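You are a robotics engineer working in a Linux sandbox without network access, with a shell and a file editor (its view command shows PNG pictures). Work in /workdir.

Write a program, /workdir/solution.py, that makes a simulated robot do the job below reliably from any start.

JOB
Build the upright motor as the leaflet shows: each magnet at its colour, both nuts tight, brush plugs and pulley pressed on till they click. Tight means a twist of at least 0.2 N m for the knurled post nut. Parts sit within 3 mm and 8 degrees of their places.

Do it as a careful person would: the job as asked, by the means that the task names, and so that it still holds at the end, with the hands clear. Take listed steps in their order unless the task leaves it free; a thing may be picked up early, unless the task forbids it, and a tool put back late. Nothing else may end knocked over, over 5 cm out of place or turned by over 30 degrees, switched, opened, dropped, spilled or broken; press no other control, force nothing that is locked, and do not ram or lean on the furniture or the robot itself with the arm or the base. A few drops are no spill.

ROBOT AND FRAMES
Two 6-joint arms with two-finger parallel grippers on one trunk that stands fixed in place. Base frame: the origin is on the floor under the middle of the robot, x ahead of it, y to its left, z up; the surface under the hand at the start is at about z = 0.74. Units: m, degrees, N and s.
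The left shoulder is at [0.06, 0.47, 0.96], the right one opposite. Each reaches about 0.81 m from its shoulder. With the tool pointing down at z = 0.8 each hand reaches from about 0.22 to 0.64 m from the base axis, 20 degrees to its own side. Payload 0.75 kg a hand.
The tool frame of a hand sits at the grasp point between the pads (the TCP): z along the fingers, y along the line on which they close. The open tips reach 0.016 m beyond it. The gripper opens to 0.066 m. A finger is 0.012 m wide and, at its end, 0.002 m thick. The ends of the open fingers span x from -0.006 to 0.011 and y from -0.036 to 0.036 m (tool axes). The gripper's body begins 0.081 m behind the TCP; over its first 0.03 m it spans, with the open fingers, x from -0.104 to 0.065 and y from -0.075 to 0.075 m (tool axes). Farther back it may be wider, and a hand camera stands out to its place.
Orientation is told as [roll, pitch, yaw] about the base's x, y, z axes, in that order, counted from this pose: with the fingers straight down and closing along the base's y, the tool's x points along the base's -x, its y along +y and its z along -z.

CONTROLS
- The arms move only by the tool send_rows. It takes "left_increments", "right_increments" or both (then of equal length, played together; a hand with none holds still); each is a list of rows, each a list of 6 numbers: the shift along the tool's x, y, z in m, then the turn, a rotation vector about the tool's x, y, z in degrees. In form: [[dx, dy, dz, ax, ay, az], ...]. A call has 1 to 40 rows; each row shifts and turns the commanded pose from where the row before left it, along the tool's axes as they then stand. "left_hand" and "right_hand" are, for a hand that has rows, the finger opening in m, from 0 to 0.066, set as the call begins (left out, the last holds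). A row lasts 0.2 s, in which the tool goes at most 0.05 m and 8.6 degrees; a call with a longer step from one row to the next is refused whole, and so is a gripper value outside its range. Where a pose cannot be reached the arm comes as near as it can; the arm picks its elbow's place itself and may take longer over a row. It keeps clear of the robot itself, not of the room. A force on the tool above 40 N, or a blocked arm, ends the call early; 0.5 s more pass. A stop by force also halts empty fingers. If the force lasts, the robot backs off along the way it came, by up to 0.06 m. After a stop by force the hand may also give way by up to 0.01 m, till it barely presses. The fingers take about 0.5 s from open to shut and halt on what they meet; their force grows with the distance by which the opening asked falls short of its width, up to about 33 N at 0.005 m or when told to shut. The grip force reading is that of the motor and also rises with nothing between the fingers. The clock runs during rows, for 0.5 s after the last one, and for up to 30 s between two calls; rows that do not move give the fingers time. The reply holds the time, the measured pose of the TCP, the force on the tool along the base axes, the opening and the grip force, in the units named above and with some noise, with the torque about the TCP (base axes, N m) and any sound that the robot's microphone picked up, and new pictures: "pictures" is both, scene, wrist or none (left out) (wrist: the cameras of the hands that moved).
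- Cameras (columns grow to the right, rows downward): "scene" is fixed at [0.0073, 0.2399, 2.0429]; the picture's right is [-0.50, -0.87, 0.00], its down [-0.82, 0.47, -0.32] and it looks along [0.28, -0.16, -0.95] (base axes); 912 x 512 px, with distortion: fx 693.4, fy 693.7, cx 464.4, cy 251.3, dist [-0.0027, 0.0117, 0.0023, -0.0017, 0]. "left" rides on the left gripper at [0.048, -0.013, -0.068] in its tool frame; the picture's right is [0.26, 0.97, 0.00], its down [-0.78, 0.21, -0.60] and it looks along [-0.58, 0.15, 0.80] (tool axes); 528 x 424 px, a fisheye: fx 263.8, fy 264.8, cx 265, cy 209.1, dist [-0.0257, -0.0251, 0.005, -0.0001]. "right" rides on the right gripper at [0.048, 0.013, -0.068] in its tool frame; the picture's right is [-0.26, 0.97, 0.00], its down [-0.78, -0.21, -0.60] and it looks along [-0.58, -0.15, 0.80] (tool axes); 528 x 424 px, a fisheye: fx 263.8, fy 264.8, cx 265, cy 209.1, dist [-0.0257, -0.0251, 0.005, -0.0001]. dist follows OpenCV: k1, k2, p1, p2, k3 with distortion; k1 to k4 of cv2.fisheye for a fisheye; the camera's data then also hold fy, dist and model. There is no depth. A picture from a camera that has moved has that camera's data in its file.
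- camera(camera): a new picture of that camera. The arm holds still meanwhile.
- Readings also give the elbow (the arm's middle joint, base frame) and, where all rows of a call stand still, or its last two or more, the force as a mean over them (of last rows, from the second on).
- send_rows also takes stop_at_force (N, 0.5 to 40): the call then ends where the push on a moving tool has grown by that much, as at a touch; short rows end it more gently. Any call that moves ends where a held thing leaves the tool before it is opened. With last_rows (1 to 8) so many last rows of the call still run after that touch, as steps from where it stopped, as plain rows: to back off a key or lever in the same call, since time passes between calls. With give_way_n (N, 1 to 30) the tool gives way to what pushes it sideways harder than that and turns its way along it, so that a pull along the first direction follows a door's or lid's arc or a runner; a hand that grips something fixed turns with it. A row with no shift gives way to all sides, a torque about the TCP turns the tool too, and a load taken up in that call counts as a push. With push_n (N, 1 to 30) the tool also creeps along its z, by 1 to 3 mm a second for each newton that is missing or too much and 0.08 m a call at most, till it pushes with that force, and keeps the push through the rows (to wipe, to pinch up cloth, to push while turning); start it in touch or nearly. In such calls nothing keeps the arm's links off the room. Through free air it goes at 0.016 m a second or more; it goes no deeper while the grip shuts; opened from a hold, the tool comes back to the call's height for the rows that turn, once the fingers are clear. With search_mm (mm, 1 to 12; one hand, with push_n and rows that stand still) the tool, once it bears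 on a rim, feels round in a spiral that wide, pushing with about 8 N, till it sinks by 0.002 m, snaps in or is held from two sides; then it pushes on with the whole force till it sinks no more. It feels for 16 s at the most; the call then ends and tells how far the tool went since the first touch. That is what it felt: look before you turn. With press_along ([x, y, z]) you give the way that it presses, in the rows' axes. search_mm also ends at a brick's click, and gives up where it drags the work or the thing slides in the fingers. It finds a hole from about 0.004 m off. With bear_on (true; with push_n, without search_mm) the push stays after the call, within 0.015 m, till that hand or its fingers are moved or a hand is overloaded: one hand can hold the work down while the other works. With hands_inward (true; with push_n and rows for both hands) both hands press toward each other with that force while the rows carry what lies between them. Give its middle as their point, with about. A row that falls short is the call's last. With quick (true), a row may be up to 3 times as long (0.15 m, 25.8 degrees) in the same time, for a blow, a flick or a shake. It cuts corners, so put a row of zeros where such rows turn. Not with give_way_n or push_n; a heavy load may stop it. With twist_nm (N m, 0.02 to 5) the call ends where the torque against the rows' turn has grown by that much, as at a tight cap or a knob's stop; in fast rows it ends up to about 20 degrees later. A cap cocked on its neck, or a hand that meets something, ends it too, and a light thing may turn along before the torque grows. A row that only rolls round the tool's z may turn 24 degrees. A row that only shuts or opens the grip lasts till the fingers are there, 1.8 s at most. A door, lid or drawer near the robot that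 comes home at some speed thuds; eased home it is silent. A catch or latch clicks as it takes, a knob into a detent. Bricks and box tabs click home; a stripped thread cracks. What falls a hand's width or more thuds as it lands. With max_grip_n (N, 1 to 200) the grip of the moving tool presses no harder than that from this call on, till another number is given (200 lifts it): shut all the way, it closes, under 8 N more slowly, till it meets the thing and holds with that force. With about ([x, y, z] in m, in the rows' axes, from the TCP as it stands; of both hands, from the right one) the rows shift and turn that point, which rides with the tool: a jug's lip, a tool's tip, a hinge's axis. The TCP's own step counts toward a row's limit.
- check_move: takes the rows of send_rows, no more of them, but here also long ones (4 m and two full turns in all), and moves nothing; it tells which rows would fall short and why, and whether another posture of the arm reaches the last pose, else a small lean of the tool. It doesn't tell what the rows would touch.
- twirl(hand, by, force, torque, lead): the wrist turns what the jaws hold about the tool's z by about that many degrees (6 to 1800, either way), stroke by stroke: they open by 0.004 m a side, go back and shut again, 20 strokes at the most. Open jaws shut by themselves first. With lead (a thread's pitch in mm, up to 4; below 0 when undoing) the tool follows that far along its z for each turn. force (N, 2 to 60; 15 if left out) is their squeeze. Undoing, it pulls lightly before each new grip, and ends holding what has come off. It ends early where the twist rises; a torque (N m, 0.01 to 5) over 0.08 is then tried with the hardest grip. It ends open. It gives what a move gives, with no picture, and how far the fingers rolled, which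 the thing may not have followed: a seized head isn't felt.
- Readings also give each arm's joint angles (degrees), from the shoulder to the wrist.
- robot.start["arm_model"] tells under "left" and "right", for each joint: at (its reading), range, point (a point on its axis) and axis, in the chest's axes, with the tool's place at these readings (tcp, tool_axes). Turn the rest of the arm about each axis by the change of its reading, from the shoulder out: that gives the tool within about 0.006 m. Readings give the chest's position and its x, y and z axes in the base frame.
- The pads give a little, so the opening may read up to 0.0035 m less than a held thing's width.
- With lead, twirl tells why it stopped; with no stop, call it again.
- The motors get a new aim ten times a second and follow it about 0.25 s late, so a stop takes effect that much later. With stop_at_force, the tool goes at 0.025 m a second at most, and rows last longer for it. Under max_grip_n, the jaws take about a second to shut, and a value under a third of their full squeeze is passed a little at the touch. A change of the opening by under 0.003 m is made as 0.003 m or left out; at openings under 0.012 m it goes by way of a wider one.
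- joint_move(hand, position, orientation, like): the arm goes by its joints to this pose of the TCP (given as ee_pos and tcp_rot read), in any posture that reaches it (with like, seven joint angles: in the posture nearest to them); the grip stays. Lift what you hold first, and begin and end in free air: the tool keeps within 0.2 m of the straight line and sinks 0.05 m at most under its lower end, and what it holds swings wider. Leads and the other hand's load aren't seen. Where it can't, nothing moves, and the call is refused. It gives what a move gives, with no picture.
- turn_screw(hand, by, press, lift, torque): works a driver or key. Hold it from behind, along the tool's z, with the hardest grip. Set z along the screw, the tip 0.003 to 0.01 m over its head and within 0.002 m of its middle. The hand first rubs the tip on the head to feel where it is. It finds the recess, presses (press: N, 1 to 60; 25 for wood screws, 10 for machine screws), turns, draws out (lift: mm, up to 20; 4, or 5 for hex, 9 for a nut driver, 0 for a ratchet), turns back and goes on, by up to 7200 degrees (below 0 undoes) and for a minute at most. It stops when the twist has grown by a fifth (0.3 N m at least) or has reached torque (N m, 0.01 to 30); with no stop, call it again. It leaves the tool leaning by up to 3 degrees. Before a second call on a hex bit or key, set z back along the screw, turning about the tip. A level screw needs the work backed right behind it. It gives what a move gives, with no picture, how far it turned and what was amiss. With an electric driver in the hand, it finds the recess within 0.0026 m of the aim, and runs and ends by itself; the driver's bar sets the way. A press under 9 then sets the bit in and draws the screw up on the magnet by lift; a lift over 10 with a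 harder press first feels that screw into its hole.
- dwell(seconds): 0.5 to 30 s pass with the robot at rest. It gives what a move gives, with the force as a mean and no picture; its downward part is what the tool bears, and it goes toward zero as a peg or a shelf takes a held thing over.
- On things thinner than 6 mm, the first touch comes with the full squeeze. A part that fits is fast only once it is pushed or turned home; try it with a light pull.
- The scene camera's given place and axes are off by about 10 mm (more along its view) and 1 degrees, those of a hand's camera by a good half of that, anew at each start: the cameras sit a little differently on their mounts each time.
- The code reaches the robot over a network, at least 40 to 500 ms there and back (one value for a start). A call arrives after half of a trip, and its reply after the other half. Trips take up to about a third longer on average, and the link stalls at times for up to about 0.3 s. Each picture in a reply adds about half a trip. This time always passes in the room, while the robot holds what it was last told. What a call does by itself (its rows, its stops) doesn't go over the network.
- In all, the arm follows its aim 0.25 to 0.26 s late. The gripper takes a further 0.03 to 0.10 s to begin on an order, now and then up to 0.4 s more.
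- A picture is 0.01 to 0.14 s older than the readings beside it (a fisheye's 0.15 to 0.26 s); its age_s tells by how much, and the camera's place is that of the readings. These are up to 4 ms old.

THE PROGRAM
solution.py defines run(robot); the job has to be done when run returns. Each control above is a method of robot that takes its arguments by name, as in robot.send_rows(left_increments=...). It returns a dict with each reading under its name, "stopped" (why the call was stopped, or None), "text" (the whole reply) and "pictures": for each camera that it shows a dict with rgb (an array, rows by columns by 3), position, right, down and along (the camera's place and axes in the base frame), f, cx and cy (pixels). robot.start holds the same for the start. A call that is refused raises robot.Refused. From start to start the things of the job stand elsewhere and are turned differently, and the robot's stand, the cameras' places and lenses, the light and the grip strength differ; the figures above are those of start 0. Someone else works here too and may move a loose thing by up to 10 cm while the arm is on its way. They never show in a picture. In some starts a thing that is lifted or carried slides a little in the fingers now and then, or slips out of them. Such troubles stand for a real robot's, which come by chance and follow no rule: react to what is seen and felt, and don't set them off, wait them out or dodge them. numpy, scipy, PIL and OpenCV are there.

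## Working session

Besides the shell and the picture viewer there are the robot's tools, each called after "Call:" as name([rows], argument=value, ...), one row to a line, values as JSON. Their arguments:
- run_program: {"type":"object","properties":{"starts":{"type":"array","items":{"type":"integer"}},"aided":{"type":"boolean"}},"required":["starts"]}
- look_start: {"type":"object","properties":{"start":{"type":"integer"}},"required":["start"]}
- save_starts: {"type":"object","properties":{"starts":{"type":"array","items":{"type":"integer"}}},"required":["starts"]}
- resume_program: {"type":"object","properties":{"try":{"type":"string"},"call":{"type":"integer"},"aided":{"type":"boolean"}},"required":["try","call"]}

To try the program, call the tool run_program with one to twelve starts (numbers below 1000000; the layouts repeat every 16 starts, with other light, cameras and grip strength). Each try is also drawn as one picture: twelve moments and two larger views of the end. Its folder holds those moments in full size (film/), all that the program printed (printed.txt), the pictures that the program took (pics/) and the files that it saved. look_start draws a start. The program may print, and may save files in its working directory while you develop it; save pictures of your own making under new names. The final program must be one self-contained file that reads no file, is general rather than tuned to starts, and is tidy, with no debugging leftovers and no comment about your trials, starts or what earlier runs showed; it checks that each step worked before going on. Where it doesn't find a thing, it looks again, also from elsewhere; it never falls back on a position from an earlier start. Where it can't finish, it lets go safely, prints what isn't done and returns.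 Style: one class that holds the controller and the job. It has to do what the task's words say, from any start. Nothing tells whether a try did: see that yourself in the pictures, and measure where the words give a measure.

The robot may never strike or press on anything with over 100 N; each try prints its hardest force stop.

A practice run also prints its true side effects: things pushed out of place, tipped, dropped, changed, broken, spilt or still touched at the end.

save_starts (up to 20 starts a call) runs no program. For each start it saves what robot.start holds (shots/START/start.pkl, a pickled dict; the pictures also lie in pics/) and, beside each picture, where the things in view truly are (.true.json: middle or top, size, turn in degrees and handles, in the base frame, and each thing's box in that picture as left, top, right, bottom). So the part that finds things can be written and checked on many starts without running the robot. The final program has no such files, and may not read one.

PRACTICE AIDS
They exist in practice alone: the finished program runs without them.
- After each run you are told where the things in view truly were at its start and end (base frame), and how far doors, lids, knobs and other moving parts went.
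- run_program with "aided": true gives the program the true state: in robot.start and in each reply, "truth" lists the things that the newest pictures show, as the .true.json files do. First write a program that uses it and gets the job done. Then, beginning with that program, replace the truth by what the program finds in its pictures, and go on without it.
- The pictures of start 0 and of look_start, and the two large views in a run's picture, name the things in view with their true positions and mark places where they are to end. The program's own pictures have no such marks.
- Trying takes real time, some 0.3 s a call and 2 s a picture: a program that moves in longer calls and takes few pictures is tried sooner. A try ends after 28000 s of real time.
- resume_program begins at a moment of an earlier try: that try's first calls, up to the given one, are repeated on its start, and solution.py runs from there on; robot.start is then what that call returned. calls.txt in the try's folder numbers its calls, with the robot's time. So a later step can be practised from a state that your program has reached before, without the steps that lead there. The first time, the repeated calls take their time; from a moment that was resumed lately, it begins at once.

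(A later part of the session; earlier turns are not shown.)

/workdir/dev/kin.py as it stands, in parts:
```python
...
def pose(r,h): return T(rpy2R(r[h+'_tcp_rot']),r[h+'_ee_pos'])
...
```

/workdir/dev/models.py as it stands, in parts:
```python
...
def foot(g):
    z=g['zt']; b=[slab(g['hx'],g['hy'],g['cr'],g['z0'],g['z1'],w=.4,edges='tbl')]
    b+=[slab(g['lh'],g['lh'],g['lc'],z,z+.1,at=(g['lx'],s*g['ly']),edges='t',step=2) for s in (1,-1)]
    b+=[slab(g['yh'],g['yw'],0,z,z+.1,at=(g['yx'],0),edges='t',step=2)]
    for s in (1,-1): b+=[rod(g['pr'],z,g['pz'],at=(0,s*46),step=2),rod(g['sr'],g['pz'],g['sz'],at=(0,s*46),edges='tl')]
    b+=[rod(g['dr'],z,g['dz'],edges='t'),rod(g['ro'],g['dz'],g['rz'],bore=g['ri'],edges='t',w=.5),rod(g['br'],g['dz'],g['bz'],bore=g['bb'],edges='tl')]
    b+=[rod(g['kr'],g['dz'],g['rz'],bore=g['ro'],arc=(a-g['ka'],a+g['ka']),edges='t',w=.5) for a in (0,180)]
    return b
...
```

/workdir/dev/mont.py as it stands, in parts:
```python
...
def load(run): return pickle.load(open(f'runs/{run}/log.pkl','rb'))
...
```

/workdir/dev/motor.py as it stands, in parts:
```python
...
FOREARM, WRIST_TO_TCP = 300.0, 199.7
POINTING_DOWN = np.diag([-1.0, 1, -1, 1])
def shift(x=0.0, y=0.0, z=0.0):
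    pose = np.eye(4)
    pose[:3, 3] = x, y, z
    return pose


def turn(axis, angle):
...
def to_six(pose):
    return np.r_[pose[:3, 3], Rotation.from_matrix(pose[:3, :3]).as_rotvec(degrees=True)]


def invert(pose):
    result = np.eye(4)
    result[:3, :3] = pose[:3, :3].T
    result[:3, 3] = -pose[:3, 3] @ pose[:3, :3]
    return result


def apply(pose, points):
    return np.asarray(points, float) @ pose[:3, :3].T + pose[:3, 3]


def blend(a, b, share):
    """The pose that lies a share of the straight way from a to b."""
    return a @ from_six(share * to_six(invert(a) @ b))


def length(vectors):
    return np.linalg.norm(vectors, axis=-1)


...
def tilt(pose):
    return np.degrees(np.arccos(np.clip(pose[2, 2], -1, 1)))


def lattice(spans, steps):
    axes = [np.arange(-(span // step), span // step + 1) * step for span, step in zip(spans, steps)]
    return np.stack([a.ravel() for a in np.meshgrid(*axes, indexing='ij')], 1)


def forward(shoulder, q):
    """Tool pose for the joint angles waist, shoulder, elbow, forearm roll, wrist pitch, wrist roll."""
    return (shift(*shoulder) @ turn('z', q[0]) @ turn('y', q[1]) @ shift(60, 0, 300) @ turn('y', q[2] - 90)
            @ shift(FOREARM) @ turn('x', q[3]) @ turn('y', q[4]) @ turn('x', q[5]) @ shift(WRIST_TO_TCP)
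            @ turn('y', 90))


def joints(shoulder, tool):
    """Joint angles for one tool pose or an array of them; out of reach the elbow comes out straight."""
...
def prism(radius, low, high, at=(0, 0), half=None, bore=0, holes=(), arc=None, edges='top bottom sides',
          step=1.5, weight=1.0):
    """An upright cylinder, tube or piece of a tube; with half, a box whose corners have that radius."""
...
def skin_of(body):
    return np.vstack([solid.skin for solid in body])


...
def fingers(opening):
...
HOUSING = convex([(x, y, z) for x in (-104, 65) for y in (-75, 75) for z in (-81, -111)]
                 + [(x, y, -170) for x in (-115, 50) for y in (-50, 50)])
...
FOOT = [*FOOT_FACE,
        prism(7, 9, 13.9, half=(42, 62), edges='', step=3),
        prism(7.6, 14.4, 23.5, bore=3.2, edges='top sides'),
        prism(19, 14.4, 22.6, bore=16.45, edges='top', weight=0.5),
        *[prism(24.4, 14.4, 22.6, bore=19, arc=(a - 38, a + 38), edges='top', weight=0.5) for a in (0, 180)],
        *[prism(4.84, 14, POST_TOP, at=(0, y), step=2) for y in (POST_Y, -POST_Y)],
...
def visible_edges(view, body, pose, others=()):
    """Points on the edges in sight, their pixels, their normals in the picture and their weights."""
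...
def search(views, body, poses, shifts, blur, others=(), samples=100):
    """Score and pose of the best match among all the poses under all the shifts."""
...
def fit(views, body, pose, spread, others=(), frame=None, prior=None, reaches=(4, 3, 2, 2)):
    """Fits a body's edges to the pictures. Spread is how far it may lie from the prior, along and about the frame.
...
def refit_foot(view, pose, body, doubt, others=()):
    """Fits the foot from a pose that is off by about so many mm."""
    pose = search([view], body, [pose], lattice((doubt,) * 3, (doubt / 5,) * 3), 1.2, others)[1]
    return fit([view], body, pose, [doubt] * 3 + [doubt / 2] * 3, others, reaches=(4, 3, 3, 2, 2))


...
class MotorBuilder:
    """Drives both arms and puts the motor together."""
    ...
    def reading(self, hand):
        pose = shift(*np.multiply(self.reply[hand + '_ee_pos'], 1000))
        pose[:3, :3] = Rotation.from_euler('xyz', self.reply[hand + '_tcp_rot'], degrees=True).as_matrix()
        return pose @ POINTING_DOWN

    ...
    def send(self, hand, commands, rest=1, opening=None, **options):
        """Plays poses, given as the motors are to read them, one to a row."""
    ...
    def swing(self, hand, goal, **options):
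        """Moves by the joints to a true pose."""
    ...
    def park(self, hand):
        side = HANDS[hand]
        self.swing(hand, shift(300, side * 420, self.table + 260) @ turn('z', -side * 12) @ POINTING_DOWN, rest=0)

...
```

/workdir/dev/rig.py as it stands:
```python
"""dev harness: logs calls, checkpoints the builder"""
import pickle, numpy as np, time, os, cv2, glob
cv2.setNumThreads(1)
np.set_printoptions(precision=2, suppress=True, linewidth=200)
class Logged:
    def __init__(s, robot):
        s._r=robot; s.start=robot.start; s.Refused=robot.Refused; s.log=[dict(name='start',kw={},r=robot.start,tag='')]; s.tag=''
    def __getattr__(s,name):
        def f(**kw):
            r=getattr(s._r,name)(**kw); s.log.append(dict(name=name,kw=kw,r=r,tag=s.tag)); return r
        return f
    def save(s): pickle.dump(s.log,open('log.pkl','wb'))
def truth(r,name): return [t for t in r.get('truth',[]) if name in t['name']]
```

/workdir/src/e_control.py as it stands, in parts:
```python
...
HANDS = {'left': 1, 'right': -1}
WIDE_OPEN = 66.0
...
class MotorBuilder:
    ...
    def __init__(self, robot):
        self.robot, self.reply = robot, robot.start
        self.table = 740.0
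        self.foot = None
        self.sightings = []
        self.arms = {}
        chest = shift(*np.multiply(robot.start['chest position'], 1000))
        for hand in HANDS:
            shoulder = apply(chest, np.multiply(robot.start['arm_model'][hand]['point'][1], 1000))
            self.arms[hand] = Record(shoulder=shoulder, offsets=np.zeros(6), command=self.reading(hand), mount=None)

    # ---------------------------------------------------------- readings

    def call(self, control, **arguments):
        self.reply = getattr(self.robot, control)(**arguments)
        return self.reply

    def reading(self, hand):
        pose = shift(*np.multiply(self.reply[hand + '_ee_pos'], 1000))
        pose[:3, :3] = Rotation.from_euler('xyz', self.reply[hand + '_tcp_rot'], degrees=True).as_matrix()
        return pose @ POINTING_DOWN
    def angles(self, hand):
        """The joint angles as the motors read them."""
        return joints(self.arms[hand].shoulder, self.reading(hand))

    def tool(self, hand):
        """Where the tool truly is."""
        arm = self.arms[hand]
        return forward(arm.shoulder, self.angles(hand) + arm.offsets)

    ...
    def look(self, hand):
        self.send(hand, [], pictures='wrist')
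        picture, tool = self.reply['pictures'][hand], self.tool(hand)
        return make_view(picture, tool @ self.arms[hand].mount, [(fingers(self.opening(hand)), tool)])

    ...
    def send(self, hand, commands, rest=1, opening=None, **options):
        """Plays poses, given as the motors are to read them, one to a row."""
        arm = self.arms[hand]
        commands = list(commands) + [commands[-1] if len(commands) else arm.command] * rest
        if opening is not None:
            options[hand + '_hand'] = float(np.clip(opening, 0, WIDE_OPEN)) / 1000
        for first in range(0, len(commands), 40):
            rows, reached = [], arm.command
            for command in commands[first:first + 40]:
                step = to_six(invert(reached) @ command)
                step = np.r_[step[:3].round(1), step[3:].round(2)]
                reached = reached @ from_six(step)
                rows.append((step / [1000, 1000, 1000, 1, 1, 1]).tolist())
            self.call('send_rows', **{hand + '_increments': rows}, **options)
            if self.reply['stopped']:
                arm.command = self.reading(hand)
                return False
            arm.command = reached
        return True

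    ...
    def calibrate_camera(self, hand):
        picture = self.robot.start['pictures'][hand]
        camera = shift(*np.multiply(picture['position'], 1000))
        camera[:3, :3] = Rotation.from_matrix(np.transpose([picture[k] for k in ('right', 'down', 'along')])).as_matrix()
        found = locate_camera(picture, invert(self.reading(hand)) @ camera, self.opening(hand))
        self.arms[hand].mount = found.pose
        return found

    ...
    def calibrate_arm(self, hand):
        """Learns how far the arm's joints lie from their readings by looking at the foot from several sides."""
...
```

View /workdir/v/a.png

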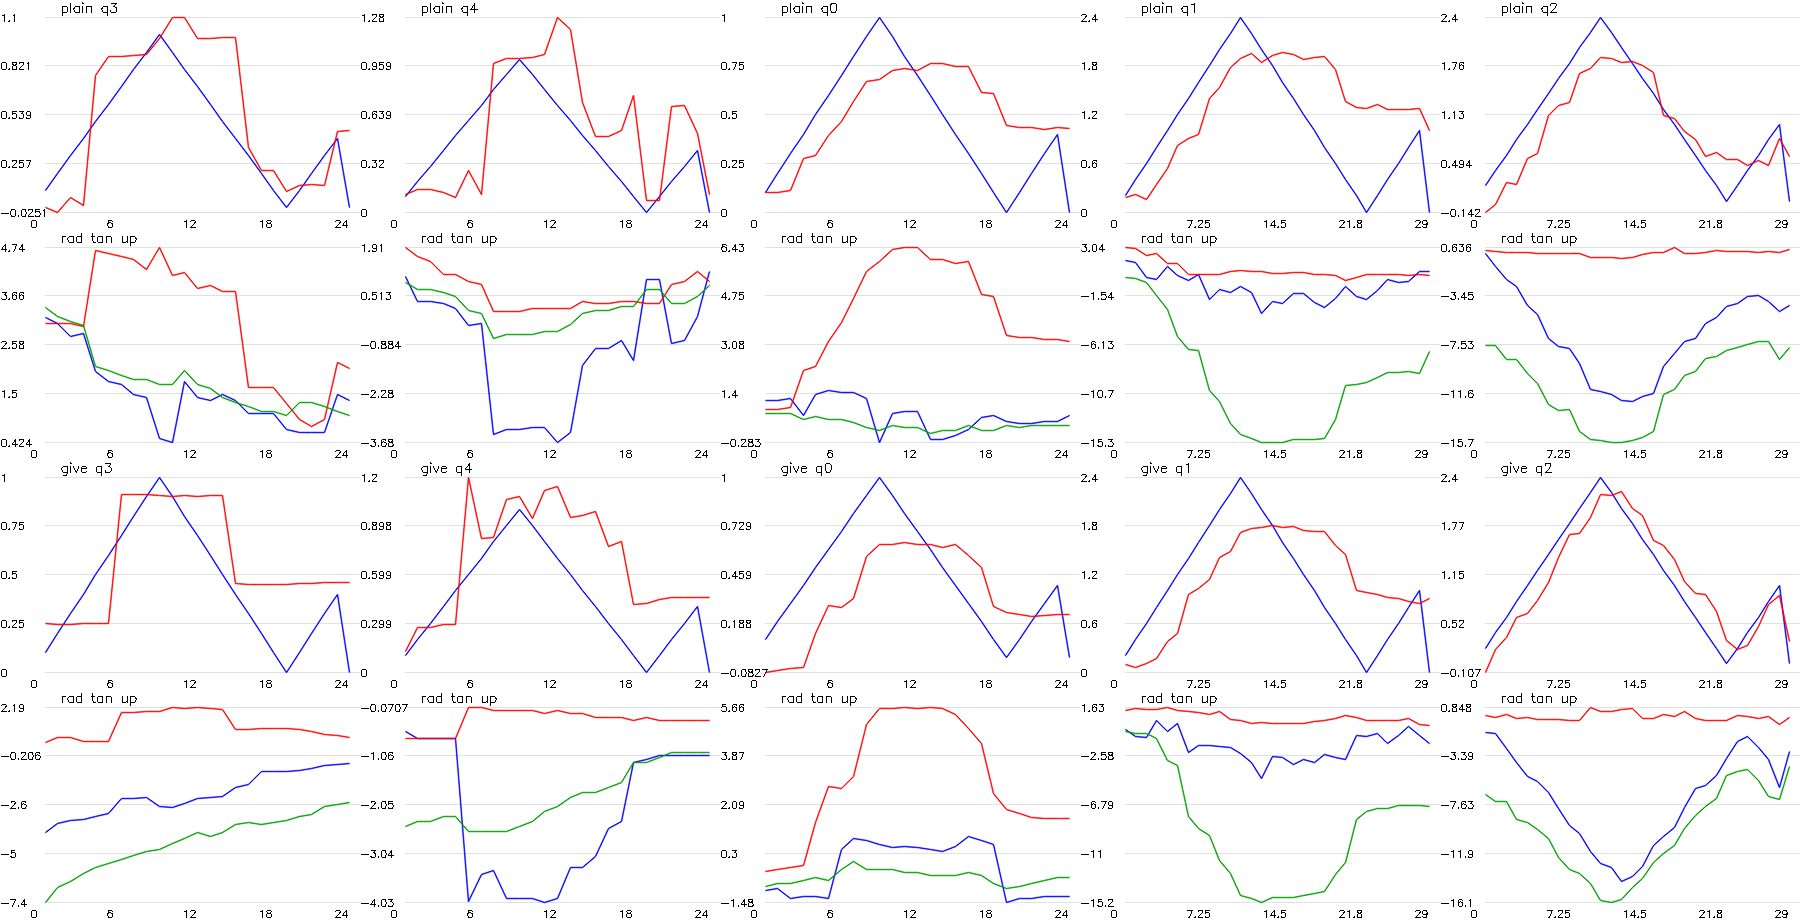

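```bash
cd /workdir && cat > solution.py <<'E'
import sys; sys.path.insert(0,'/workdir/dev')
from rig import *
from motor import *
def run(robot):
    R=Logged(robot); b=MotorBuilder(R); rng=np.random.default_rng(0); h='left'; a=b.arms[h]; out={}
    b.park('right')
    G0=shift(440,50,880)@turn('z',-70)@turn('y',-15)@POINTING_DOWN
    F=lambda q: forward(a.shoulder,q)
    def jac(q): return np.stack([(F(q+e*.01)-F(q))[:3,3]/.01 for e in np.eye(6)],1)
    def sol(q,js,e): d=np.zeros(6); d[js]=np.linalg.lstsq(jac(q)[:,js],e,rcond=None)[0]; return d
    up=np.array([0,0,1.]); give=dict(give_way_n=30)
    def dz(q,z): return joints(a.shoulder,shift(0,0,z)@F(q))-q
    S={'up8 plain':(lambda q:[q+dz(q,10)*k for k in [1,1,*np.linspace(1,0,9)[1:]]],{},None),
       'up8 give':(lambda q:[q+dz(q,10)*k for k in [1,1,*np.linspace(1,0,9)[1:]]],give,None),
       'up8 give q3':(lambda q:[q+dz(q,10)*k for k in [1,1,*np.linspace(1,0,9)[1:]]],give,[2,3,4]),
       'up2 give q3':(lambda q:[q+dz(q,10)*k for k in [1,1,.5,0]],give,[2,3,4]),
       'q24 give':(lambda q:[q+sol(q,[2,3,4],up*6)*k for k in [1,1,.5,0]],give,[2,3,4]),
       'q24 plain':(lambda q:[q+sol(q,[2,3,4],up*6)*k for k in [1,1,.5,0]],{},[2,3,4]),
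       'roll give':(lambda q:[q+[0,0,0,0,0,4],q],give,[2,3,4]),
       'side give':(lambda q:[q+(dz(q,10)+[.8,0,0,0,0,0])*k for k in [1,1,.75,.5,.25,0]],give,None)}
    try:
        for name,(path,kw,js) in S.items():
            out[name]=[]
            for t in range(4):
                G=shift(*rng.normal(0,10,3))@G0
                b.swing(h,shift(0,0,30)@G); b.swing(h,G); q=joints(a.shoulder,G); E=[]
                for i in range(10):
                    b.send(h,[F(v) for v in path(q)],rest=1,**kw); e=G[:3,3]-b.reading(h)[:3,3]; E.append(e); e=e*(1 if i==0 else .6)
                    q=joints(a.shoulder,shift(*e)@F(q)) if js is None or i==0 else q+sol(q,js,e)
                out[name].append(E)
            E=np.array(out[name]); print(name,'rms lat',np.sqrt((E[...,:2]**2).sum(-1).mean(0)),'rad,tan,z',np.sqrt(((E[:,3:]@turn('z',-48)[:3,:3])**2).mean((0,1))),'P<.4',(length(E[:,3:,:2])<.4).mean().round(2))
    finally: R.save(); pickle.dump(out,open('out.pkl','wb'))
E
```

```text
(no output)
```

Call:
run_program(starts=[0], aided=true)

```text
start 0: the program ran to its end; ended at 779 s after 385 calls; force stops 0; side effects: none; picture: runs/014_start0/film.png
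truly, at the start (base frame, m): steel yoke ring middle [0.431, 0.235, 0.756], turned 164.0 degrees; red magnet middle [0.285, 0.132, 0.759], turned 174.0 degrees; blue magnet middle [0.29, 0.217, 0.759], turned -110.0 degrees; copper armature middle [0.4, -0.154, 0.789], turned 65.0 degrees; white thrust collar middle [0.383, -0.1, 0.744], turned -161.0 degrees; brown bearing bridge middle [0.582, 0.254, 0.744], turned -86.0 degrees; knurled post nut middle [0.24, -0.024, 0.746], turned -50.0 degrees; knurled post nut middle [0.289, -0.122, 0.746], turned 43.0 degrees; black brush plug middle [0.552, 0.074, 0.746], turned 16.0 degrees; black brush plug middle [0.405, -0.055, 0.746], turned 123.0 degrees; yellow drive pulley middle [0.454, -0.106, 0.746], turned -49.0 degrees; motor foot middle [0.4, 0.06, 0.786], turned -90.0 degrees; blue mailer right inner wall middle [0.377, 0.386, 0.741], turned to 0.0 degrees (shut 90.0, open 0.0); drilled parts block middle [0.535, -0.04, 0.751], turned -90.0 degrees; blue mailer right wall top middle [0.377, 0.42, 0.741], turned to 0.0 degrees (shut 90.0, open 0.0); blue mailer right outer wall middle [0.377, 0.455, 0.741], turned to 0.0 degrees (shut 90.0, open 0.0)
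truly, at the end (base frame, m): steel yoke ring middle [0.431, 0.235, 0.756], turned 164.0 degrees; red magnet middle [0.285, 0.132, 0.759], turned 174.0 degrees; blue magnet middle [0.29, 0.217, 0.759], turned -110.0 degrees; copper armature middle [0.4, -0.154, 0.789], turned 65.0 degrees; white thrust collar middle [0.383, -0.1, 0.744], turned -161.0 degrees; brown bearing bridge middle [0.582, 0.254, 0.744], turned -86.0 degrees; knurled post nut middle [0.24, -0.024, 0.746], turned -50.0 degrees; knurled post nut middle [0.289, -0.122, 0.746], turned 43.0 degrees; black brush plug middle [0.552, 0.074, 0.746], turned 16.0 degrees; black brush plug middle [0.405, -0.055, 0.746], turned 123.0 degrees; yellow drive pulley middle [0.454, -0.106, 0.746], turned -49.0 degrees; motor foot middle [0.4, 0.06, 0.786], turned -90.0 degrees; drilled parts block middle [0.535, -0.04, 0.751], turned -90.0 degrees; leaflet middle [0.753, 0.083, 0.873], turned -84.0 degrees; yellow panel plug middle [0.54, -0.502, 0.746], turned -90.0 degrees; blue mailer right inner wall middle [0.377, 0.386, 0.741], turned to 0.0 degrees (shut 90.0, open 0.0)
truly, parts that move: blue mailer right inner wall turns from 90 (shut) to 0 (open) degrees: 0 at the start, 0 to 0 on the way, 0 at the end; blue mailer right wall top turns from 90 (shut) to 0 (open) degrees: 0 at the start, 0 to 0 on the way, 0 at the end; blue mailer right outer wall turns from 90 (shut) to 0 (open) degrees: 0 at the start, 0 to 0 on the way, 0 at the end
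up8 plain rms lat [3.22 1.84 1.25 0.98 0.97 1.01 0.99 0.83 1.1  0.96] rad,tan,z [0.76 0.62 1.5 ] P<.4 0.07
up8 give rms lat [4.34 1.79 1.36 1.16 0.95 0.97 0.74 0.7  0.58 0.72] rad,tan,z [0.54 0.66 0.79] P<.4 0.25
up8 give q3 rms lat [1.23 1.01 0.63 0.65 1.   0.9  0.61 0.74 0.57 0.8 ] rad,tan,z [0.54 0.54 0.82] P<.4 0.21
up2 give q3 rms lat [3.39 0.76 0.61 1.3  1.1  0.44 0.24 0.67 0.88 0.49] rad,tan,z [0.68 0.44 1.03] P<.4 0.57
q24 give rms lat [3.43 0.85 1.02 1.74 1.   0.53 0.59 0.63 0.66 0.67] rad,tan,z [0.85 0.34 1.11] P<.4 0.32
q24 plain rms lat [2.84 1.07 0.94 0.53 0.48 0.96 0.74 0.92 0.97 0.91] rad,tan,z [0.68 0.45 1.23] P<.4 0.25
roll give rms lat [3.31 2.61 0.87 0.63 1.4  0.8  1.35 1.22 0.91 0.51] rad,tan,z [0.99 0.27 1.18] P<.4 0.14
side give rms lat [2.29 0.7  0.69 0.92 0.59 1.17 1.33 0.46 1.34 0.64] rad,tan,z [0.87 0.45 1.42] P<.4 0.21
```

```bash
cd /workdir
cat > src/d_parts.py <<'E'
# ------------------------------------------------------------------ the parts
# A part's frame has its origin under its middle and z upward as it sits in the motor.

ALL_ROUND, TWO_WAYS = range(0, 360, 15), (0, 180)


def kind(body, width, hold, spins=ALL_ROUND, bearings=(0,), **more):
    """Width and hold: the span and the point that the fingertips take. Spins: turns about z that change nothing."""
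    return Record(body=body, skin=skin_of(body), width=width, hold=np.array(hold, float), spins=spins,
                  bearings=bearings, **more)


KINDS = {
    'ring': kind([prism(29, 0, 32, bore=26.4, step=2)], 58, (0, 0, 20)),
    'magnet': kind([prism(25.4, 0, 39, bore=19.8, arc=(-47.5, 47.5))], 37.4, (17.2, 0, 31), (0,), TWO_WAYS),
    'armature': kind([prism(3, 0, 10, edges=''), prism(17.7, 10, 42, edges='bottom sides'), prism(17.5, 47, 52),
                      prism(3, 52, 83, edges='top sides'), prism(2.4, 83, 98, edges='top sides')], 35, (0, 0, 46)),
    'collar': kind([prism(7.5, 0, 8, bore=3.6, step=1)], 15, (0, 0, 3)),
    'bridge': kind([prism(8, 0, 8, half=(58, 14), step=2,
                          holes=[(0, 0, 3.5), (14.5, 0, 3), (-14.5, 0, 3), (POST_Y, 0, 3.6), (-POST_Y, 0, 3.6)])],
                   28, (0, 0, 3), TWO_WAYS),
    'nut': kind([prism(6, 0, 3, edges=''), prism(12.3, 3, 13, bore=3.2, step=1)], 24.6, (0, 0, 5)),
    'plug': kind([prism(2.6, 0, 17, step=1), prism(6.5, 17, 31, step=1)], 13, (0, 0, 24)),
    'pulley': kind([prism(14, 0, 1.8, step=1.2), prism(11, 1.8, 10.2, edges=''), prism(14, 10.2, 12, bore=2.8, step=1.2)],
                   28, (0, 0, 3)),
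    'block': kind([prism(0, 0, 22, half=(25, 62), step=3, holes=[(0, 33, 5.5), (0, -13.5, 3.2), (0, -46, 3.2)])],
                  50, (0, 0, 11), (0,)),
}
FINGERTIP = np.array([3.3, 0, 16])


def grip_on(part_kind, bearing, lean):
    """The tool's pose in the part's frame; lean is counted from the part's axis."""
    return shift(*part_kind.hold) @ turn('z', bearing) @ turn('y', -lean) @ POINTING_DOWN @ shift(*-FINGERTIP)


def clearance(body, pose, cloud):
    """About how far a body of convex solids stays from a cloud of points."""
    local = apply(invert(pose), cloud)
    return min(float((local @ solid.planes[:, :3].T + solid.planes[:, 3]).max(1).min()) for solid in body)


E
cat >> src/e_control.py <<'E'

    # ---------------------------------------------------------- fine motion

    def glide(self, hand, goal, pace=8.0, **options):
        """Moves straight to a true pose, taking the joints' present lag along."""
        arm = self.arms[hand]
        start = self.tool(hand)
        lag = joints(arm.shoulder, arm.command) - joints(arm.shoulder, start)
        way = to_six(invert(start) @ goal)
        count = int(max(length(way[:3]) / pace, length(way[3:]) / 5)) + 1
        path = [joints(arm.shoulder, blend(start, goal, share)) for share in np.linspace(0, 1, count + 1)[1:]]
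        return self.send(hand, [forward(arm.shoulder, q + lag) for q in path], **options)

    def settle(self, hand, goal, tolerance=1.2, tries=8):
        """Corrects the arm in free air until the fingertips are at a true pose."""
        arm = self.arms[hand]
        wanted = joints(arm.shoulder, goal) - arm.offsets
        for _ in range(tries):
            off = to_six(invert(goal @ shift(*FINGERTIP)) @ self.tool(hand) @ shift(*FINGERTIP))
            if length(off[:3]) < tolerance and length(off[3:]) < 0.7:
                return True
            command, now = joints(arm.shoulder, arm.command), self.angles(hand)
            error = wanted - now
            command = command + 0.8 * error
            if length(off[:3]) < 4 and length(off[3:]) < 0.7:
                command = self.steer(hand, joints(arm.shoulder, arm.command), FINGERTIP, -0.7 * goal[:3, :3] @ off[:3])
            self.bounce(hand, command)
        print('   settle', off)
        return False

    def steer(self, hand, q, point, way):
        """Joint angles that move a point on the tool a short way by elbow and wrist, which have the least play."""
        shoulder = self.arms[hand].shoulder
        rates = [apply(forward(shoulder, q + 0.01 * unit) - forward(shoulder, q), point) / 0.01 for unit in np.eye(6)[2:5]]
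        return q + np.r_[0, 0, np.linalg.solve(np.transpose(rates), way), 0]

    def bounce(self, hand, q, height=10.0):
        """Comes down onto the joint angles from above, which repeats far better than a small step does."""
        shoulder = self.arms[hand].shoulder
        up = joints(shoulder, shift(z=height) @ forward(shoulder, q)) - q
        return self.send(hand, [forward(shoulder, q + share * up) for share in (1, 1, 0.5, 0)], give_way_n=30)

    # ---------------------------------------------------------- planning

    def strain(self, hand, tools):
        """How awkward tool poses are for an arm; infinite where it cannot work."""
        shoulder = self.arms[hand].shoulder
        q, reach = joints(shoulder, tools), length(tools[..., :3, 3] - WRIST_TO_TCP * tools[..., :3, 2] - shoulder)
        cost = ((np.maximum(reach - 550, 0) / 25) ** 2 + (np.maximum(40 - q[..., 4], 0) / 15) ** 2
                + (q[..., 3] / 100) ** 2 + (q[..., 5] / 130) ** 2)
        works = ((reach < 590) & (reach > 250) & (q[..., 4] > 18) & (q[..., 4] < 118) & (np.abs(q[..., 3]) < 130)
                 & (np.abs(q[..., 5]) < 165))
        return np.where(works, cost, np.inf)

    def scenery(self, without=None):
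        """The bodies that stand on the table, with their poses."""
        return [(FOOT, self.foot)] + [(part.kind.body, part.pose) for part in self.parts
                                      if part is not without and part.pose is not None]

    def crowding(self, tool, opening, cloud):
        """The cost of having the hand so near to other things."""
        body = [*fingers(opening), HOUSING]
        if apply(tool, skin_of(body[1::2] + body[-1:]))[:, 2].min() < self.table + 9:
            return np.inf
        room = clearance(body, tool, cloud)
        return np.inf if room < 1.5 else (max(7 - room, 0) / 2.5) ** 2

    def best_stance(self, hand, grip, poses, rise, opening, cloud, limit=np.inf):
        """Of equivalent poses of a part, the one at which the hand works most easily, and its cost."""
        tools = poses @ grip
        costs = np.maximum(self.strain(hand, tools), self.strain(hand, shift(z=rise) @ tools))
        best = limit, None
        for i in np.argsort(costs):
            if costs[i] >= best[0]:
                break
            cost = costs[i] + self.crowding(tools[i], opening, cloud)
            if cost < best[0]:
                best = cost, poses[i]
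        return best if best[1] is not None else (np.inf, None)

    @staticmethod
    def equivalents(part, pose):
        spins = TWO_WAYS if part.kind.spins is ALL_ROUND and tilt(pose) > 45 else part.kind.spins
        return np.array([pose @ turn('z', spin) for spin in spins])

    def plan(self, part, start, goal, rise):
        """The easiest way to carry a part from one pose to another in one grip, or None."""
        cloud = np.vstack([apply(pose, skin_of(body)) for body, pose in self.scenery(part)])
        near = [cloud[length(cloud[:, :2] - pose[:2, 3]) < 170] for pose in (start, goal)]
        near = [np.vstack([points, [0, 0, 0]]) for points in near]
        upright = [tilt(pose) < 45 for pose in (start, goal)]
        leans = range(-35, 41, 5) if all(upright) else [side * lean for side in (1, -1) for lean in range(50, 131, 5)]
        best = None
        for lean in sorted(leans, key=lambda lean: abs(lean - 10)):
            for hand in HANDS:
                for bearing in part.kind.bearings:
                    grip, limit = grip_on(part.kind, bearing, lean), best.cost if best else np.inf
                    cost = sum((tilt(pose @ grip @ POINTING_DOWN) / 30) ** 2 for pose in (start, goal)) + (lean < 0) / 2
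                    put, end = self.best_stance(hand, grip, self.equivalents(part, goal), rise,
                                                part.kind.width + 5, near[1], limit - cost)
                    if end is not None:
                        take, begin = self.best_stance(hand, grip, self.equivalents(part, start), 40,
                                                       part.kind.width + 10, near[0], limit - cost - put)
                        if begin is not None:
                            best = Record(hand=hand, grip=grip, start=begin, goal=end, cost=cost + put + take, lean=lean)
        return best
E
python3 - <<'E'
p='/workdir/src/e_control.py'; s=open(p).read()
s=s.replace("""        self.arms = {}
""","""        self.arms = {}
        self.parts = [Record(name=name, kind=KINDS[kind_name], seat=seat, pose=None) for name, kind_name, seat in (
            ('ring', 'ring', shift(z=14)),
            ('red magnet', 'magnet', shift(z=14.4) @ turn('z', 90)),
            ('blue magnet', 'magnet', shift(z=14.4) @ turn('z', -90)),
            ('armature', 'armature', shift(z=14.4)),
            ('collar', 'collar', shift(z=66.4)),
            ('bridge', 'bridge', shift(z=POST_TOP) @ turn('z', 90)),
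            ('left nut', 'nut', shift(0, POST_Y, 82.5)),
            ('right nut', 'nut', shift(0, -POST_Y, 82.5)),
            ('left plug', 'plug', shift(0, 14.5, 65.5)),
            ('right plug', 'plug', shift(0, -14.5, 65.5)),
            ('pulley', 'pulley', shift(z=97.4)),
            ('block', 'block', None))]
""")
open(p,'w').write(s)
E
cat >> dev/rig.py <<'E'
def true_pose(t):
    """pose of a part (my frames) from a truth entry"""
    import motor as m
    c=np.array(t['centre'])*1e3; n=t['name']; yaw=t['yaw']; h=t['size'][2]*1e3
    if 'foot' in n or 'block' in n: yaw+=90
    if 'plug' in n and t['tilt']>45: return m.shift(*c)@m.turn('z',yaw)@m.turn('y',-90)@m.shift(z=-15.5)
    M=m.shift(*c)@m.turn('z',yaw)@m.shift(z=-h/2)
    return M@m.shift(-19.5) if 'magnet' in n else M
def layout(s):
    import json
    d={}
    for f in glob.glob(f'/workdir/shots/{s%16}/pics/*.true.json'):
        for t in json.load(open(f))['things']:
            if 'centre' in t and 'size' in t: d[(t['name'],tuple(t['centre']))]=t
    return list(d.values())
def fill(b,things,correct=np.eye(4)):
    for p in b.parts:
        key={'ring':'yoke ring','left nut':'nut','right nut':'nut','left plug':'brush plug','right plug':'brush plug','block':'parts block'}.get(p.name,p.name)
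        T=sorted([t for t in things if key in t['name']],key=lambda t:-t['centre'][1])
        if T: p.pose=correct@true_pose(T[-1] if 'right' in p.name else T[0])
E
./build; cat > /tmp/a.py <<'E'
from rig import *; from motor import *
for i in range(16):
    s=pickle.load(open(f'shots/{i}/start.pkl','rb'))
    class R: start=s
    b=MotorBuilder(R); T=layout(i); b.foot=true_pose([t for t in T if 'foot' in t['name']][0]); fill(b,T); t0=time.time(); o=[]
    if b.parts[-1].pose is None: b.parts[-1].pose=b.foot@shift(135,-100)
    for p in b.parts[:-1]:
        g=b.foot@p.seat; pl=b.plan(p,p.pose,g,35)
        o.append(f"{p.name[0]+p.name.split()[-1][:3]}:"+(f"{pl.hand[0]}{pl.lean}({pl.cost:.0f})" if pl else '--')); p.pose=g
    print(i,b.foot[:2,3],' '.join(o),round(time.time()-t0,1))
E
./py /tmp/a.py
```

```text
0 [400.  60.] rrin:l0(0) rmag:-- bmag:-- aarm:r20(2) ccol:r20(6) bbri:l5(1) lnut:l0(1) rnut:r10(3) lplu:-- rplu:r50(30) ppul:r25(2) 3.8
1 [500.  10.] rrin:l20(2) rmag:-- bmag:-- aarm:l30(3) ccol:l25(7) bbri:l25(4) lnut:l20(4) rnut:r20(4) lplu:-- rplu:-- ppul:r30(3) 2.1
2 [450. 110.] rrin:l5(0) rmag:-- bmag:-- aarm:l35(4) ccol:l0(3) bbri:l0(0) lnut:l0(1) rnut:l20(4) lplu:-- rplu:r50(31) ppul:r40(6) 2.5
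3 [450.  60.] rrin:l5(0) rmag:-- bmag:-- aarm:l5(0) ccol:l5(3) bbri:l10(1) lnut:l10(2) rnut:l20(4) lplu:-- rplu:-- ppul:l30(4) 2.6
4 [450. 110.] rrin:l0(0) rmag:-- bmag:-- aarm:l0(0) ccol:l15(5) bbri:l0(0) lnut:l0(1) rnut:l10(2) lplu:r50(32) rplu:-- ppul:l25(2) 2.4
5 [450.  60.] rrin:l5(0) rmag:-- bmag:-- aarm:l5(0) ccol:l25(7) bbri:l10(1) lnut:r35(9) rnut:l15(3) lplu:r-50(9) rplu:-- ppul:r30(4) 2.5
6 [400.  10.] rrin:l5(0) rmag:-- bmag:-- aarm:r10(1) ccol:l15(4) bbri:l10(0) lnut:l0(1) rnut:r0(1) lplu:r-50(11) rplu:r50(31) ppul:r15(1) 2.2
7 [400. -90.] rrin:r0(0) rmag:-- bmag:-- aarm:r0(0) ccol:r-25(11) bbri:l30(4) lnut:r0(1) rnut:r0(1) lplu:-- rplu:-- ppul:r0(0) 2.9
8 [400. -40.] rrin:l15(1) rmag:-- bmag:-- aarm:r0(0) ccol:r0(3) bbri:l20(1) lnut:r10(3) rnut:r0(1) lplu:-- rplu:r80(48) ppul:r5(0) 2.6
9 [450. -90.] rrin:r15(1) rmag:-- bmag:-- aarm:r0(0) ccol:r0(3) bbri:l40(7) lnut:r5(2) rnut:r0(1) lplu:-- rplu:r50(30) ppul:r5(0) 1.9
10 [400.  10.] rrin:l20(1) rmag:-- bmag:-- aarm:r10(1) ccol:l5(4) bbri:l10(0) lnut:l20(4) rnut:r0(1) lplu:-- rplu:-- ppul:r15(1) 3.0
11 [450.  60.] rrin:l30(3) rmag:-- bmag:-- aarm:l10(0) ccol:l5(4) bbri:l10(1) lnut:l0(1) rnut:r20(4) lplu:-- rplu:r50(32) ppul:l10(1) 2.2
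12 [450. -40.] rrin:l25(2) rmag:-- bmag:-- aarm:l25(2) ccol:r10(4) bbri:-- lnut:r20(4) rnut:r0(1) lplu:-- rplu:r80(48) ppul:r10(1) 2.3
13 [500. 110.] rrin:l5(0) rmag:-- bmag:-- aarm:l10(0) ccol:l10(4) bbri:-- lnut:l0(1) rnut:l20(3) lplu:-- rplu:-- ppul:l35(5) 1.9
14 [400. -90.] rrin:r15(1) rmag:-- bmag:-- aarm:r25(2) ccol:r0(3) bbri:l30(4) lnut:r0(1) rnut:r0(1) lplu:r5(1) rplu:r50(35) ppul:r0(0) 1.8
15 [450.  60.] rrin:l5(0) rmag:-- bmag:-- aarm:r30(3) ccol:l5(4) bbri:l10(1) lnut:l0(1) rnut:l20(4) lplu:-- rplu:-- ppul:r30(3) 2.5
```

```bash
cd /workdir && python3 - <<'E'
p='/workdir/src/e_control.py'; s=open(p).read()
a=s.index("    def bounce("); b=s.index("    # ---------------------------------------------------------- planning")
s=s[:a]+'''    def bounce(self, hand, q, height=22.0):
        """Comes down onto the joint angles from above, which takes up the play and repeats better than a small step."""
        shoulder = self.arms[hand].shoulder
        up = joints(shoulder, self.reachable(hand, shift(z=height) @ forward(shoulder, q), 600)) - q
        shares = (1, 1, 1, 0.7, 0.45, 0.3, 0.15, 0)
        return self.send(hand, [forward(shoulder, q + share * up) for share in shares], give_way_n=30)

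    def reachable(self, hand, tool, reach=590):
        """The pose, drawn toward the shoulder as far as is needed to reach it."""
        wrist = apply(tool, [0, 0, -WRIST_TO_TCP]) - self.arms[hand].shoulder
        spare = min(np.sqrt(reach ** 2 - wrist[2] ** 2) / length(wrist[:2]) - 1, 0)
        return shift(*(spare * wrist[:2])) @ tool

    def aloft(self, hand, tool):
        """The pose, raised until the hand and what it holds pass over everything on the table."""
        points = skin_of([*fingers(WIDE_OPEN), HOUSING])
        held = self.arms[hand].held
        if held:
            points = np.vstack([points, apply(invert(held.grip), held.kind.skin)])
        return self.reachable(hand, shift(z=max(self.table + 128 - apply(tool, points)[:, 2].min(), 0)) @ tool)

    def travel(self, hand, goal, **options):
        """Goes up, across and down to a true pose."""
        arm = self.arms[hand]

        def upright_way(tool):
            heights = np.arange(0, self.aloft(hand, tool)[2, 3] - tool[2, 3], 14)
            return [self.reachable(hand, shift(z=height) @ tool, 594) for height in heights]

        start = self.tool(hand)
        ends = [joints(arm.shoulder, self.aloft(hand, tool)) for tool in (start, goal)]
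        count = int(np.abs(ends[1] - ends[0]) @ [1 / 3, 1 / 5, 1 / 5, 1 / 9, 1 / 9, 1 / 9]) + 2
        across = [self.aloft(hand, forward(arm.shoulder, q)) for q in np.linspace(*ends, count)]
        path = upright_way(start)[1:] + across + upright_way(goal)[::-1]
        return self.send(hand, [forward(arm.shoulder, joints(arm.shoulder, tool) - arm.offsets) for tool in path], **options)

'''+s[b:]
s=s.replace("mount=None)","mount=None,\n                                     held=None)")
s=s.replace('''            rows, reached = [], arm.command
            for command in commands[first:first + 40]:
''','''            rows, reached = [], arm.command
            for command in commands[first:first + 40]:
''')
s=s.replace('''        commands = list(commands) + [commands[-1] if len(commands) else arm.command] * rest
''','''        waypoints, commands = [arm.command, *commands], []
        for a, b in zip(waypoints, waypoints[1:]):
            step = to_six(invert(a) @ b)
            count = int(max(length(step[:3]) / 45, length(step[3:]) / 8)) + 1
            commands += [blend(a, b, (i + 1) / count) for i in range(count)]
        commands += waypoints[-1:] * rest
''')
s+='''
    # ---------------------------------------------------------- seeing the parts

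    def refit(self, part, view, doubt):
        """Fits a part that rests where it was last seen, to within so many mm."""
        others, middle = self.scenery(part), shift(*apply(part.pose, part.kind.skin.mean(0)))
        round_now = part.kind.spins is ALL_ROUND and tilt(part.pose) < 45
        poses = [middle @ turn('z', yaw) @ invert(middle) @ part.pose for yaw in ((0,) if round_now else (0, -4, 4, -8, 8))]
        pose = search([view], part.kind.body, poses, lattice((doubt, doubt, 1), (doubt / 8, doubt / 8, 1)), 1.2, others)[1]
        return fit([view], part.kind.body, pose, [2, 2, 0.5, 0.4, 0.4, 0.01 if round_now else 4], others,
                   frame=shift(*apply(pose, part.kind.skin.mean(0))))

    def refit_held(self, hand, view):
        """Measures how the part sits between the fingers."""
        part, tool = self.arms[hand].held, self.tool(hand)
        pivot, expected = tool @ shift(*FINGERTIP), tool @ invert(part.grip)
        poses = [pivot @ turn('y', angle) @ invert(pivot) @ expected for angle in (0, -3, 3, -6, 6, -10, 10)]
        pose = search([view], part.kind.body, poses, lattice((4, 0, 4), (0.5, 1, 0.5)) @ tool[:3, :3].T, 1.2)[1]
        found = fit([view], part.kind.body, pose, [1.5, 0.3, 1.5, 1, 3, 2], frame=pivot)
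        self.debug('held', view, part.kind.body, found, to_six(invert(pivot) @ found.pose @ invert(expected) @ pivot))
        if found.support > 0.5:
            part.grip = invert(found.pose) @ tool
        return found

    def debug(self, *a):
        pass

    # ---------------------------------------------------------- handling

    def squeeze(self, hand, opening, **options):
        self.send(hand, [], rest=4, opening=opening, **options)

    def pick(self, part, plan):
        hand, arm = plan.hand, self.arms[plan.hand]
        part.pose = plan.start
        opening = min(part.kind.width + 11, WIDE_OPEN)
        rise = apply(part.pose, part.kind.skin)[:, 2].max() - apply(part.pose, part.kind.hold)[2] + 14
        self.travel(hand, self.reachable(hand, shift(z=rise + 15) @ part.pose @ plan.grip), opening=WIDE_OPEN)
        for doubt, height in ((12, rise - 6), (3, 0)):
            view = self.look(hand)
            found = self.refit(part, view, doubt)
            self.debug('pick', view, part.kind.body, found, to_six(invert(part.pose) @ found.pose))
            if found.support < 0.5:
                return False
            part.pose = found.pose
            if height:
                self.glide(hand, shift(z=height) @ part.pose @ plan.grip, opening=opening)
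                self.settle(hand, shift(z=height) @ part.pose @ plan.grip)
        goal = part.pose @ plan.grip
        self.glide(hand, goal, pace=4)
        self.debug('at grasp', None, None, None, to_six(invert(goal) @ self.tool(hand)))
        self.squeeze(hand, 0, max_grip_n=200)
        self.debug('shut', None, None, None, (self.opening(hand), self.reply[hand + '_finger_force']))
        part.grip, arm.held = invert(part.pose) @ self.tool(hand), part
        self.glide(hand, shift(z=25) @ self.tool(hand), pace=4)
        self.refit_held(hand, self.look(hand))
        part.pose = None
        return True

    def align(self, hand, seat, height):
        """Holds the part so high over its seat, which is given in the foot's frame, and measures both anew."""
        part = self.arms[hand].held
        for _ in range(2):
            self.settle(hand, shift(z=height) @ self.foot @ seat @ part.grip)
            view = self.look(hand)
            held = self.refit_held(hand, view)
            body = FOOT
            others = [(p.kind.body, p.pose) for p in self.parts if p.pose is not None] + [(part.kind.body, held.pose)]
            found = refit_foot(view, self.foot, body, 3, others)
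            self.debug('foot', view, body, found, to_six(invert(self.foot) @ found.pose))
            if found.support > 0.6:
                self.foot = found.pose

    def thread(self, hand, mouth, tries=20):
        """Pecks about a mouth, a true point, until the held part's lower end sinks in."""
        arm = self.arms[hand]
        point = invert(arm.held.grip)[:3, 3]
        spots = lattice((3, 3), (0.25, 0.25))
        belief, nearby = np.exp(-0.5 * (length(spots) / 0.8) ** 2), length(spots[:, None] - spots) < 0.6
        at = apply(self.tool(hand), point) - mouth
        q = joints(arm.shoulder, shift(z=-4.5 - at[2]) @ arm.command)
        for attempt in range(tries):
            aim = spots[(nearby @ belief).argmax()]
            q = self.steer(hand, q, point, np.r_[0.7 * (aim - at[:2]), 0])
            self.bounce(hand, q)
            at = apply(self.tool(hand), point) - mouth
            self.debug('peck', None, None, None, (aim, at, self.reply[hand + '_wrist_force']))
            if at[2] < -2:
                return True
            belief *= 1 - 0.85 * np.exp(-0.5 * (length(spots - at[:2]) / 0.5) ** 2)
        return False

    def let_go(self, hand, pose):
        arm = self.arms[hand]
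        part, arm.held = arm.held, None
        part.pose = pose
        self.squeeze(hand, part.kind.width + 5)
        self.glide(hand, self.reachable(hand, shift(z=30) @ self.tool(hand)), pace=5)
'''
open(p,'w').write(s)
p='/workdir/src/d_parts.py'; s=open(p).read()
s=s.replace("37.4, (17.2, 0, 31)","37.4, (17.2, 0, 32)")
open(p,'w').write(s)
E
cat >> dev/rig.py <<'E'
def overlay(view,body,pose,others=(),out=420,half=None):
    import motor as m
    _,uv,_,_=m.visible_edges(view,body,pose,others)
    if not len(uv): uv=np.array([[264.,212]]); half=200
    c=(uv.min(0)+uv.max(0))/2; half=half or (uv.max(0)-uv.min(0)).max()/2+14; s=out/2/half
    im=cv2.warpAffine(view.lens['rgb'][:,:,::-1],np.array([[-s,0,out/2+s*c[0]],[0,-s,out/2+s*c[1]]]),(out,out),flags=cv2.INTER_CUBIC)
    im=(255*(im/255.)**.75).astype(np.uint8)
    for u in uv: cv2.circle(im,tuple(int(v) for v in (out/2-(u-c)*s)*4),3,(0,255,0),-1,cv2.LINE_8,2)
    return im
def instrument(b,R,folder='dbg'):
    os.makedirs(folder,exist_ok=True); out=open('debug.txt','a')
    def debug(tag,view,body,found,info=None):
        n=len(R.log)-1+R.base; line=f"{n} {tag} "+(f"sup {found.support:.2f} n {found.seen:.0f} " if found is not None else '')+(' '.join(str(np.round(x,2)) for x in info) if isinstance(info,tuple) else str(info))
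        out.write(line+'\n'); out.flush()
        if view is not None:
            im=overlay(view,body,found.pose); cv2.putText(im,f'{n} {tag} {found.support:.2f}',(4,14),0,.5,(0,0,255),1); cv2.imwrite(f"{folder}/{n:04d}_{tag.replace(' ','_')}.png",im)
    b.debug=debug
def checkpoint(b,R,name):
    d={k:v for k,v in b.__dict__.items() if k not in('robot','debug','reply')}
    import copy,motor as m
    kinds={id(v):k for k,v in m.KINDS.items()}
    class P(pickle.Pickler):
        def persistent_id(s,o): return kinds.get(id(o))
    with open(f'ck_{name}.pkl','wb') as f: P(f).dump((d,len(R.log)-1+R.base))
    print('checkpoint',name,'call',len(R.log)-1+R.base)
def restore(b,R,path):
    import motor as m
    class U(pickle.Unpickler):
        def persistent_load(s,k): return m.KINDS[k]
    d,R.base=U(open(path,'rb')).load(); b.__dict__.update(d); b.robot=R; b.reply=R.start
Logged.base=0
E
cat > show <<'E'
#!/usr/bin/env python3
"""show RUN pattern... : montage of dbg pictures into v/a.png"""
import sys,glob,cv2,numpy as np
run=glob.glob(f'/workdir/runs/{sys.argv[1]}*')[0]; fs=[f for p in sys.argv[2:] for f in sorted(glob.glob(f'{run}/dbg/*{p}*'))] if not sys.argv[2].startswith('p:') else [f for p in sys.argv[2:] for f in sorted(glob.glob(f'{run}/pics/{p[2:]}*.png'))]
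ims=[cv2.imread(f) if '/dbg/' in f else cv2.rotate(cv2.imread(f),cv2.ROTATE_180) for f in fs[:12]]; c=min(len(ims),4 if ims[0].shape[1]<500 else 3)
while len(ims)%c: ims.append(ims[0]*0)
cv2.imwrite('/workdir/v/a.png',np.vstack([np.hstack(ims[i:i+c]) for i in range(0,len(ims),c)]))
E
chmod +x show; ./build
cat > solution.py <<'E'
import sys; sys.path.insert(0,'/workdir/dev')
from rig import *
from motor import *
def run(robot):
    R=Logged(robot); b=MotorBuilder(R); instrument(b,R)
    try:
        for h in HANDS: b.calibrate_camera(h)
        b.park('right'); b.calibrate_arm('left'); b.park('left'); b.calibrate_arm('right'); b.park('right')
        T=layout(0); fill(b,T,b.foot@invert(true_pose([t for t in T if 'foot' in t['name']][0])))
        checkpoint(b,R,'cal')
        for p,mouth,stop in zip(b.parts,(8.6,31.6,31.6),(0,3,3)):
            pl=b.plan(p,p.pose,shift(z=stop)@b.foot@p.seat,35); h=pl.hand; print(p.name,h,pl.lean,pl.cost)
            seat=invert(b.foot)@shift(z=-stop)@pl.goal
            b.pick(p,pl)
            b.travel(h,shift(z=mouth+12)@b.foot@seat@p.grip)
            b.align(h,seat,mouth+5)
            print(b.thread(h,apply(b.foot@seat,[0,0,mouth])))
            b.glide(h,shift(z=stop-1)@b.foot@seat@p.grip,pace=3)
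            print('down',to_six(invert(b.foot@seat)@b.tool(h)@invert(p.grip)),b.reply[h+'_wrist_force'])
            b.let_go(h,b.foot@seat); v=b.look(h); f=b.refit(p,v,3); b.debug('placed',v,p.kind.body,f,to_six(invert(p.pose)@f.pose))
            checkpoint(b,R,p.name)
    finally: R.save()
E
```

```text
(no output)
```

Call:
run_program(starts=[0], aided=true)

```text
start 0: the program ran to its end; ended at 199 s after 83 calls; force stops 0; side effects: none; picture: runs/015_start0/film.png
truly, at the start (base frame, m): steel yoke ring middle [0.431, 0.235, 0.756], turned 164.0 degrees; red magnet middle [0.285, 0.132, 0.759], turned 174.0 degrees; blue magnet middle [0.29, 0.217, 0.759], turned -110.0 degrees; copper armature middle [0.4, -0.154, 0.789], turned 65.0 degrees; white thrust collar middle [0.383, -0.1, 0.744], turned -161.0 degrees; brown bearing bridge middle [0.582, 0.254, 0.744], turned -86.0 degrees; knurled post nut middle [0.24, -0.024, 0.746], turned -50.0 degrees; knurled post nut middle [0.289, -0.122, 0.746], turned 43.0 degrees; black brush plug middle [0.552, 0.074, 0.746], turned 16.0 degrees; black brush plug middle [0.405, -0.055, 0.746], turned 123.0 degrees; yellow drive pulley middle [0.454, -0.106, 0.746], turned -49.0 degrees; motor foot middle [0.4, 0.06, 0.786], turned -90.0 degrees; blue mailer right inner wall middle [0.377, 0.386, 0.741], turned to 0.0 degrees (shut 90.0, open 0.0); drilled parts block middle [0.535, -0.04, 0.751], turned -90.0 degrees; blue mailer right wall top middle [0.377, 0.42, 0.741], turned to 0.0 degrees (shut 90.0, open 0.0); blue mailer right outer wall middle [0.377, 0.455, 0.741], turned to 0.0 degrees (shut 90.0, open 0.0)
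truly, at the end (base frame, m): steel yoke ring middle [0.399, 0.061, 0.77], turned 135.0 degrees; red magnet middle [0.397, 0.08, 0.776], turned 96.0 degrees; blue magnet middle [0.398, 0.041, 0.776], turned -92.0 degrees; copper armature middle [0.4, -0.154, 0.789], turned 65.0 degrees; white thrust collar middle [0.383, -0.1, 0.744], turned -161.0 degrees; brown bearing bridge middle [0.582, 0.254, 0.744], turned -86.0 degrees; knurled post nut middle [0.24, -0.024, 0.746], turned -50.0 degrees; knurled post nut middle [0.289, -0.122, 0.746], turned 43.0 degrees; black brush plug middle [0.552, 0.074, 0.746], turned 16.0 degrees; black brush plug middle [0.405, -0.055, 0.746], turned 123.0 degrees; yellow drive pulley middle [0.454, -0.106, 0.746], turned -49.0 degrees; motor foot middle [0.4, 0.06, 0.786], turned -90.0 degrees; drilled parts block middle [0.535, -0.04, 0.751], turned -90.0 degrees; blue mailer right inner wall middle [0.377, 0.386, 0.741], turned to 0.0 degrees (shut 90.0, open 0.0); leaflet middle [0.753, 0.083, 0.873], turned -84.0 degrees; yellow panel plug middle [0.54, -0.502, 0.746], turned -90.0 degrees
truly, parts that move: blue mailer right inner wall turns from 90 (shut) to 0 (open) degrees: 0 at the start, 0 to 0 on the way, 0 at the end; blue mailer right wall top turns from 90 (shut) to 0 (open) degrees: 0 at the start, 0 to 0 on the way, 0 at the end; blue mailer right outer wall turns from 90 (shut) to 0 (open) degrees: 0 at the start, 0 to 0 on the way, 0 at the end; blue mailer right front ear turns from 90 (shut) to 0 (open) degrees: -0 at the start, -0 to -0 on the way, -0 at the end; blue mailer right back ear turns from 90 (shut) to 0 (open) degrees: 0 at the start, 0 to 0 on the way, 0 at the end
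left spot 0.84 402
left refit 0.86 429 [ 0.78  0.79  0.92 -0.5  -0.06  0.04]
left refit 0.81 419 [ 0.3   0.61  0.88 -0.14 -0.45  0.03]
left refit 0.85 351 [ 1.14  0.18 -0.47  0.04 -0.33  0.15]
left refit 0.87 477 [-0.14  0.35  0.09  0.07 -0.18 -0.02]
right spot 0.83 374
right refit 0.81 413 [ 0.95  0.75  0.3  -0.36 -0.11 -0.18]
right refit 0.87 435 [-0.36 -0.49 -0.73 -0.2   0.19 -0.  ]
right refit 0.85 357 [ 0.53 -0.2  -0.62 -0.34 -0.16 -0.12]
right refit 0.84 484 [-0.2   0.07  0.27 -0.24  0.01 -0.04]
checkpoint cal call 23
ring left 0 0.005133374221610123
True
down [-0.46  0.06 -1.11 -0.22 -0.02 -0.16] [0.5, 2.5, 0.7]
checkpoint ring call 42
red magnet left 0 2.3195440265395018
True
down [ 0.17  0.94  1.55  0.35 -0.06  0.2 ] [-0.6, -0.1, 4.3]
checkpoint red magnet call 63
blue magnet left 0 3.3786112935981767
True
down [-0.11 -0.18  0.09  0.03  0.28  0.1 ] [-0.2, 0.2, 4.8]
checkpoint blue magnet call 83
```

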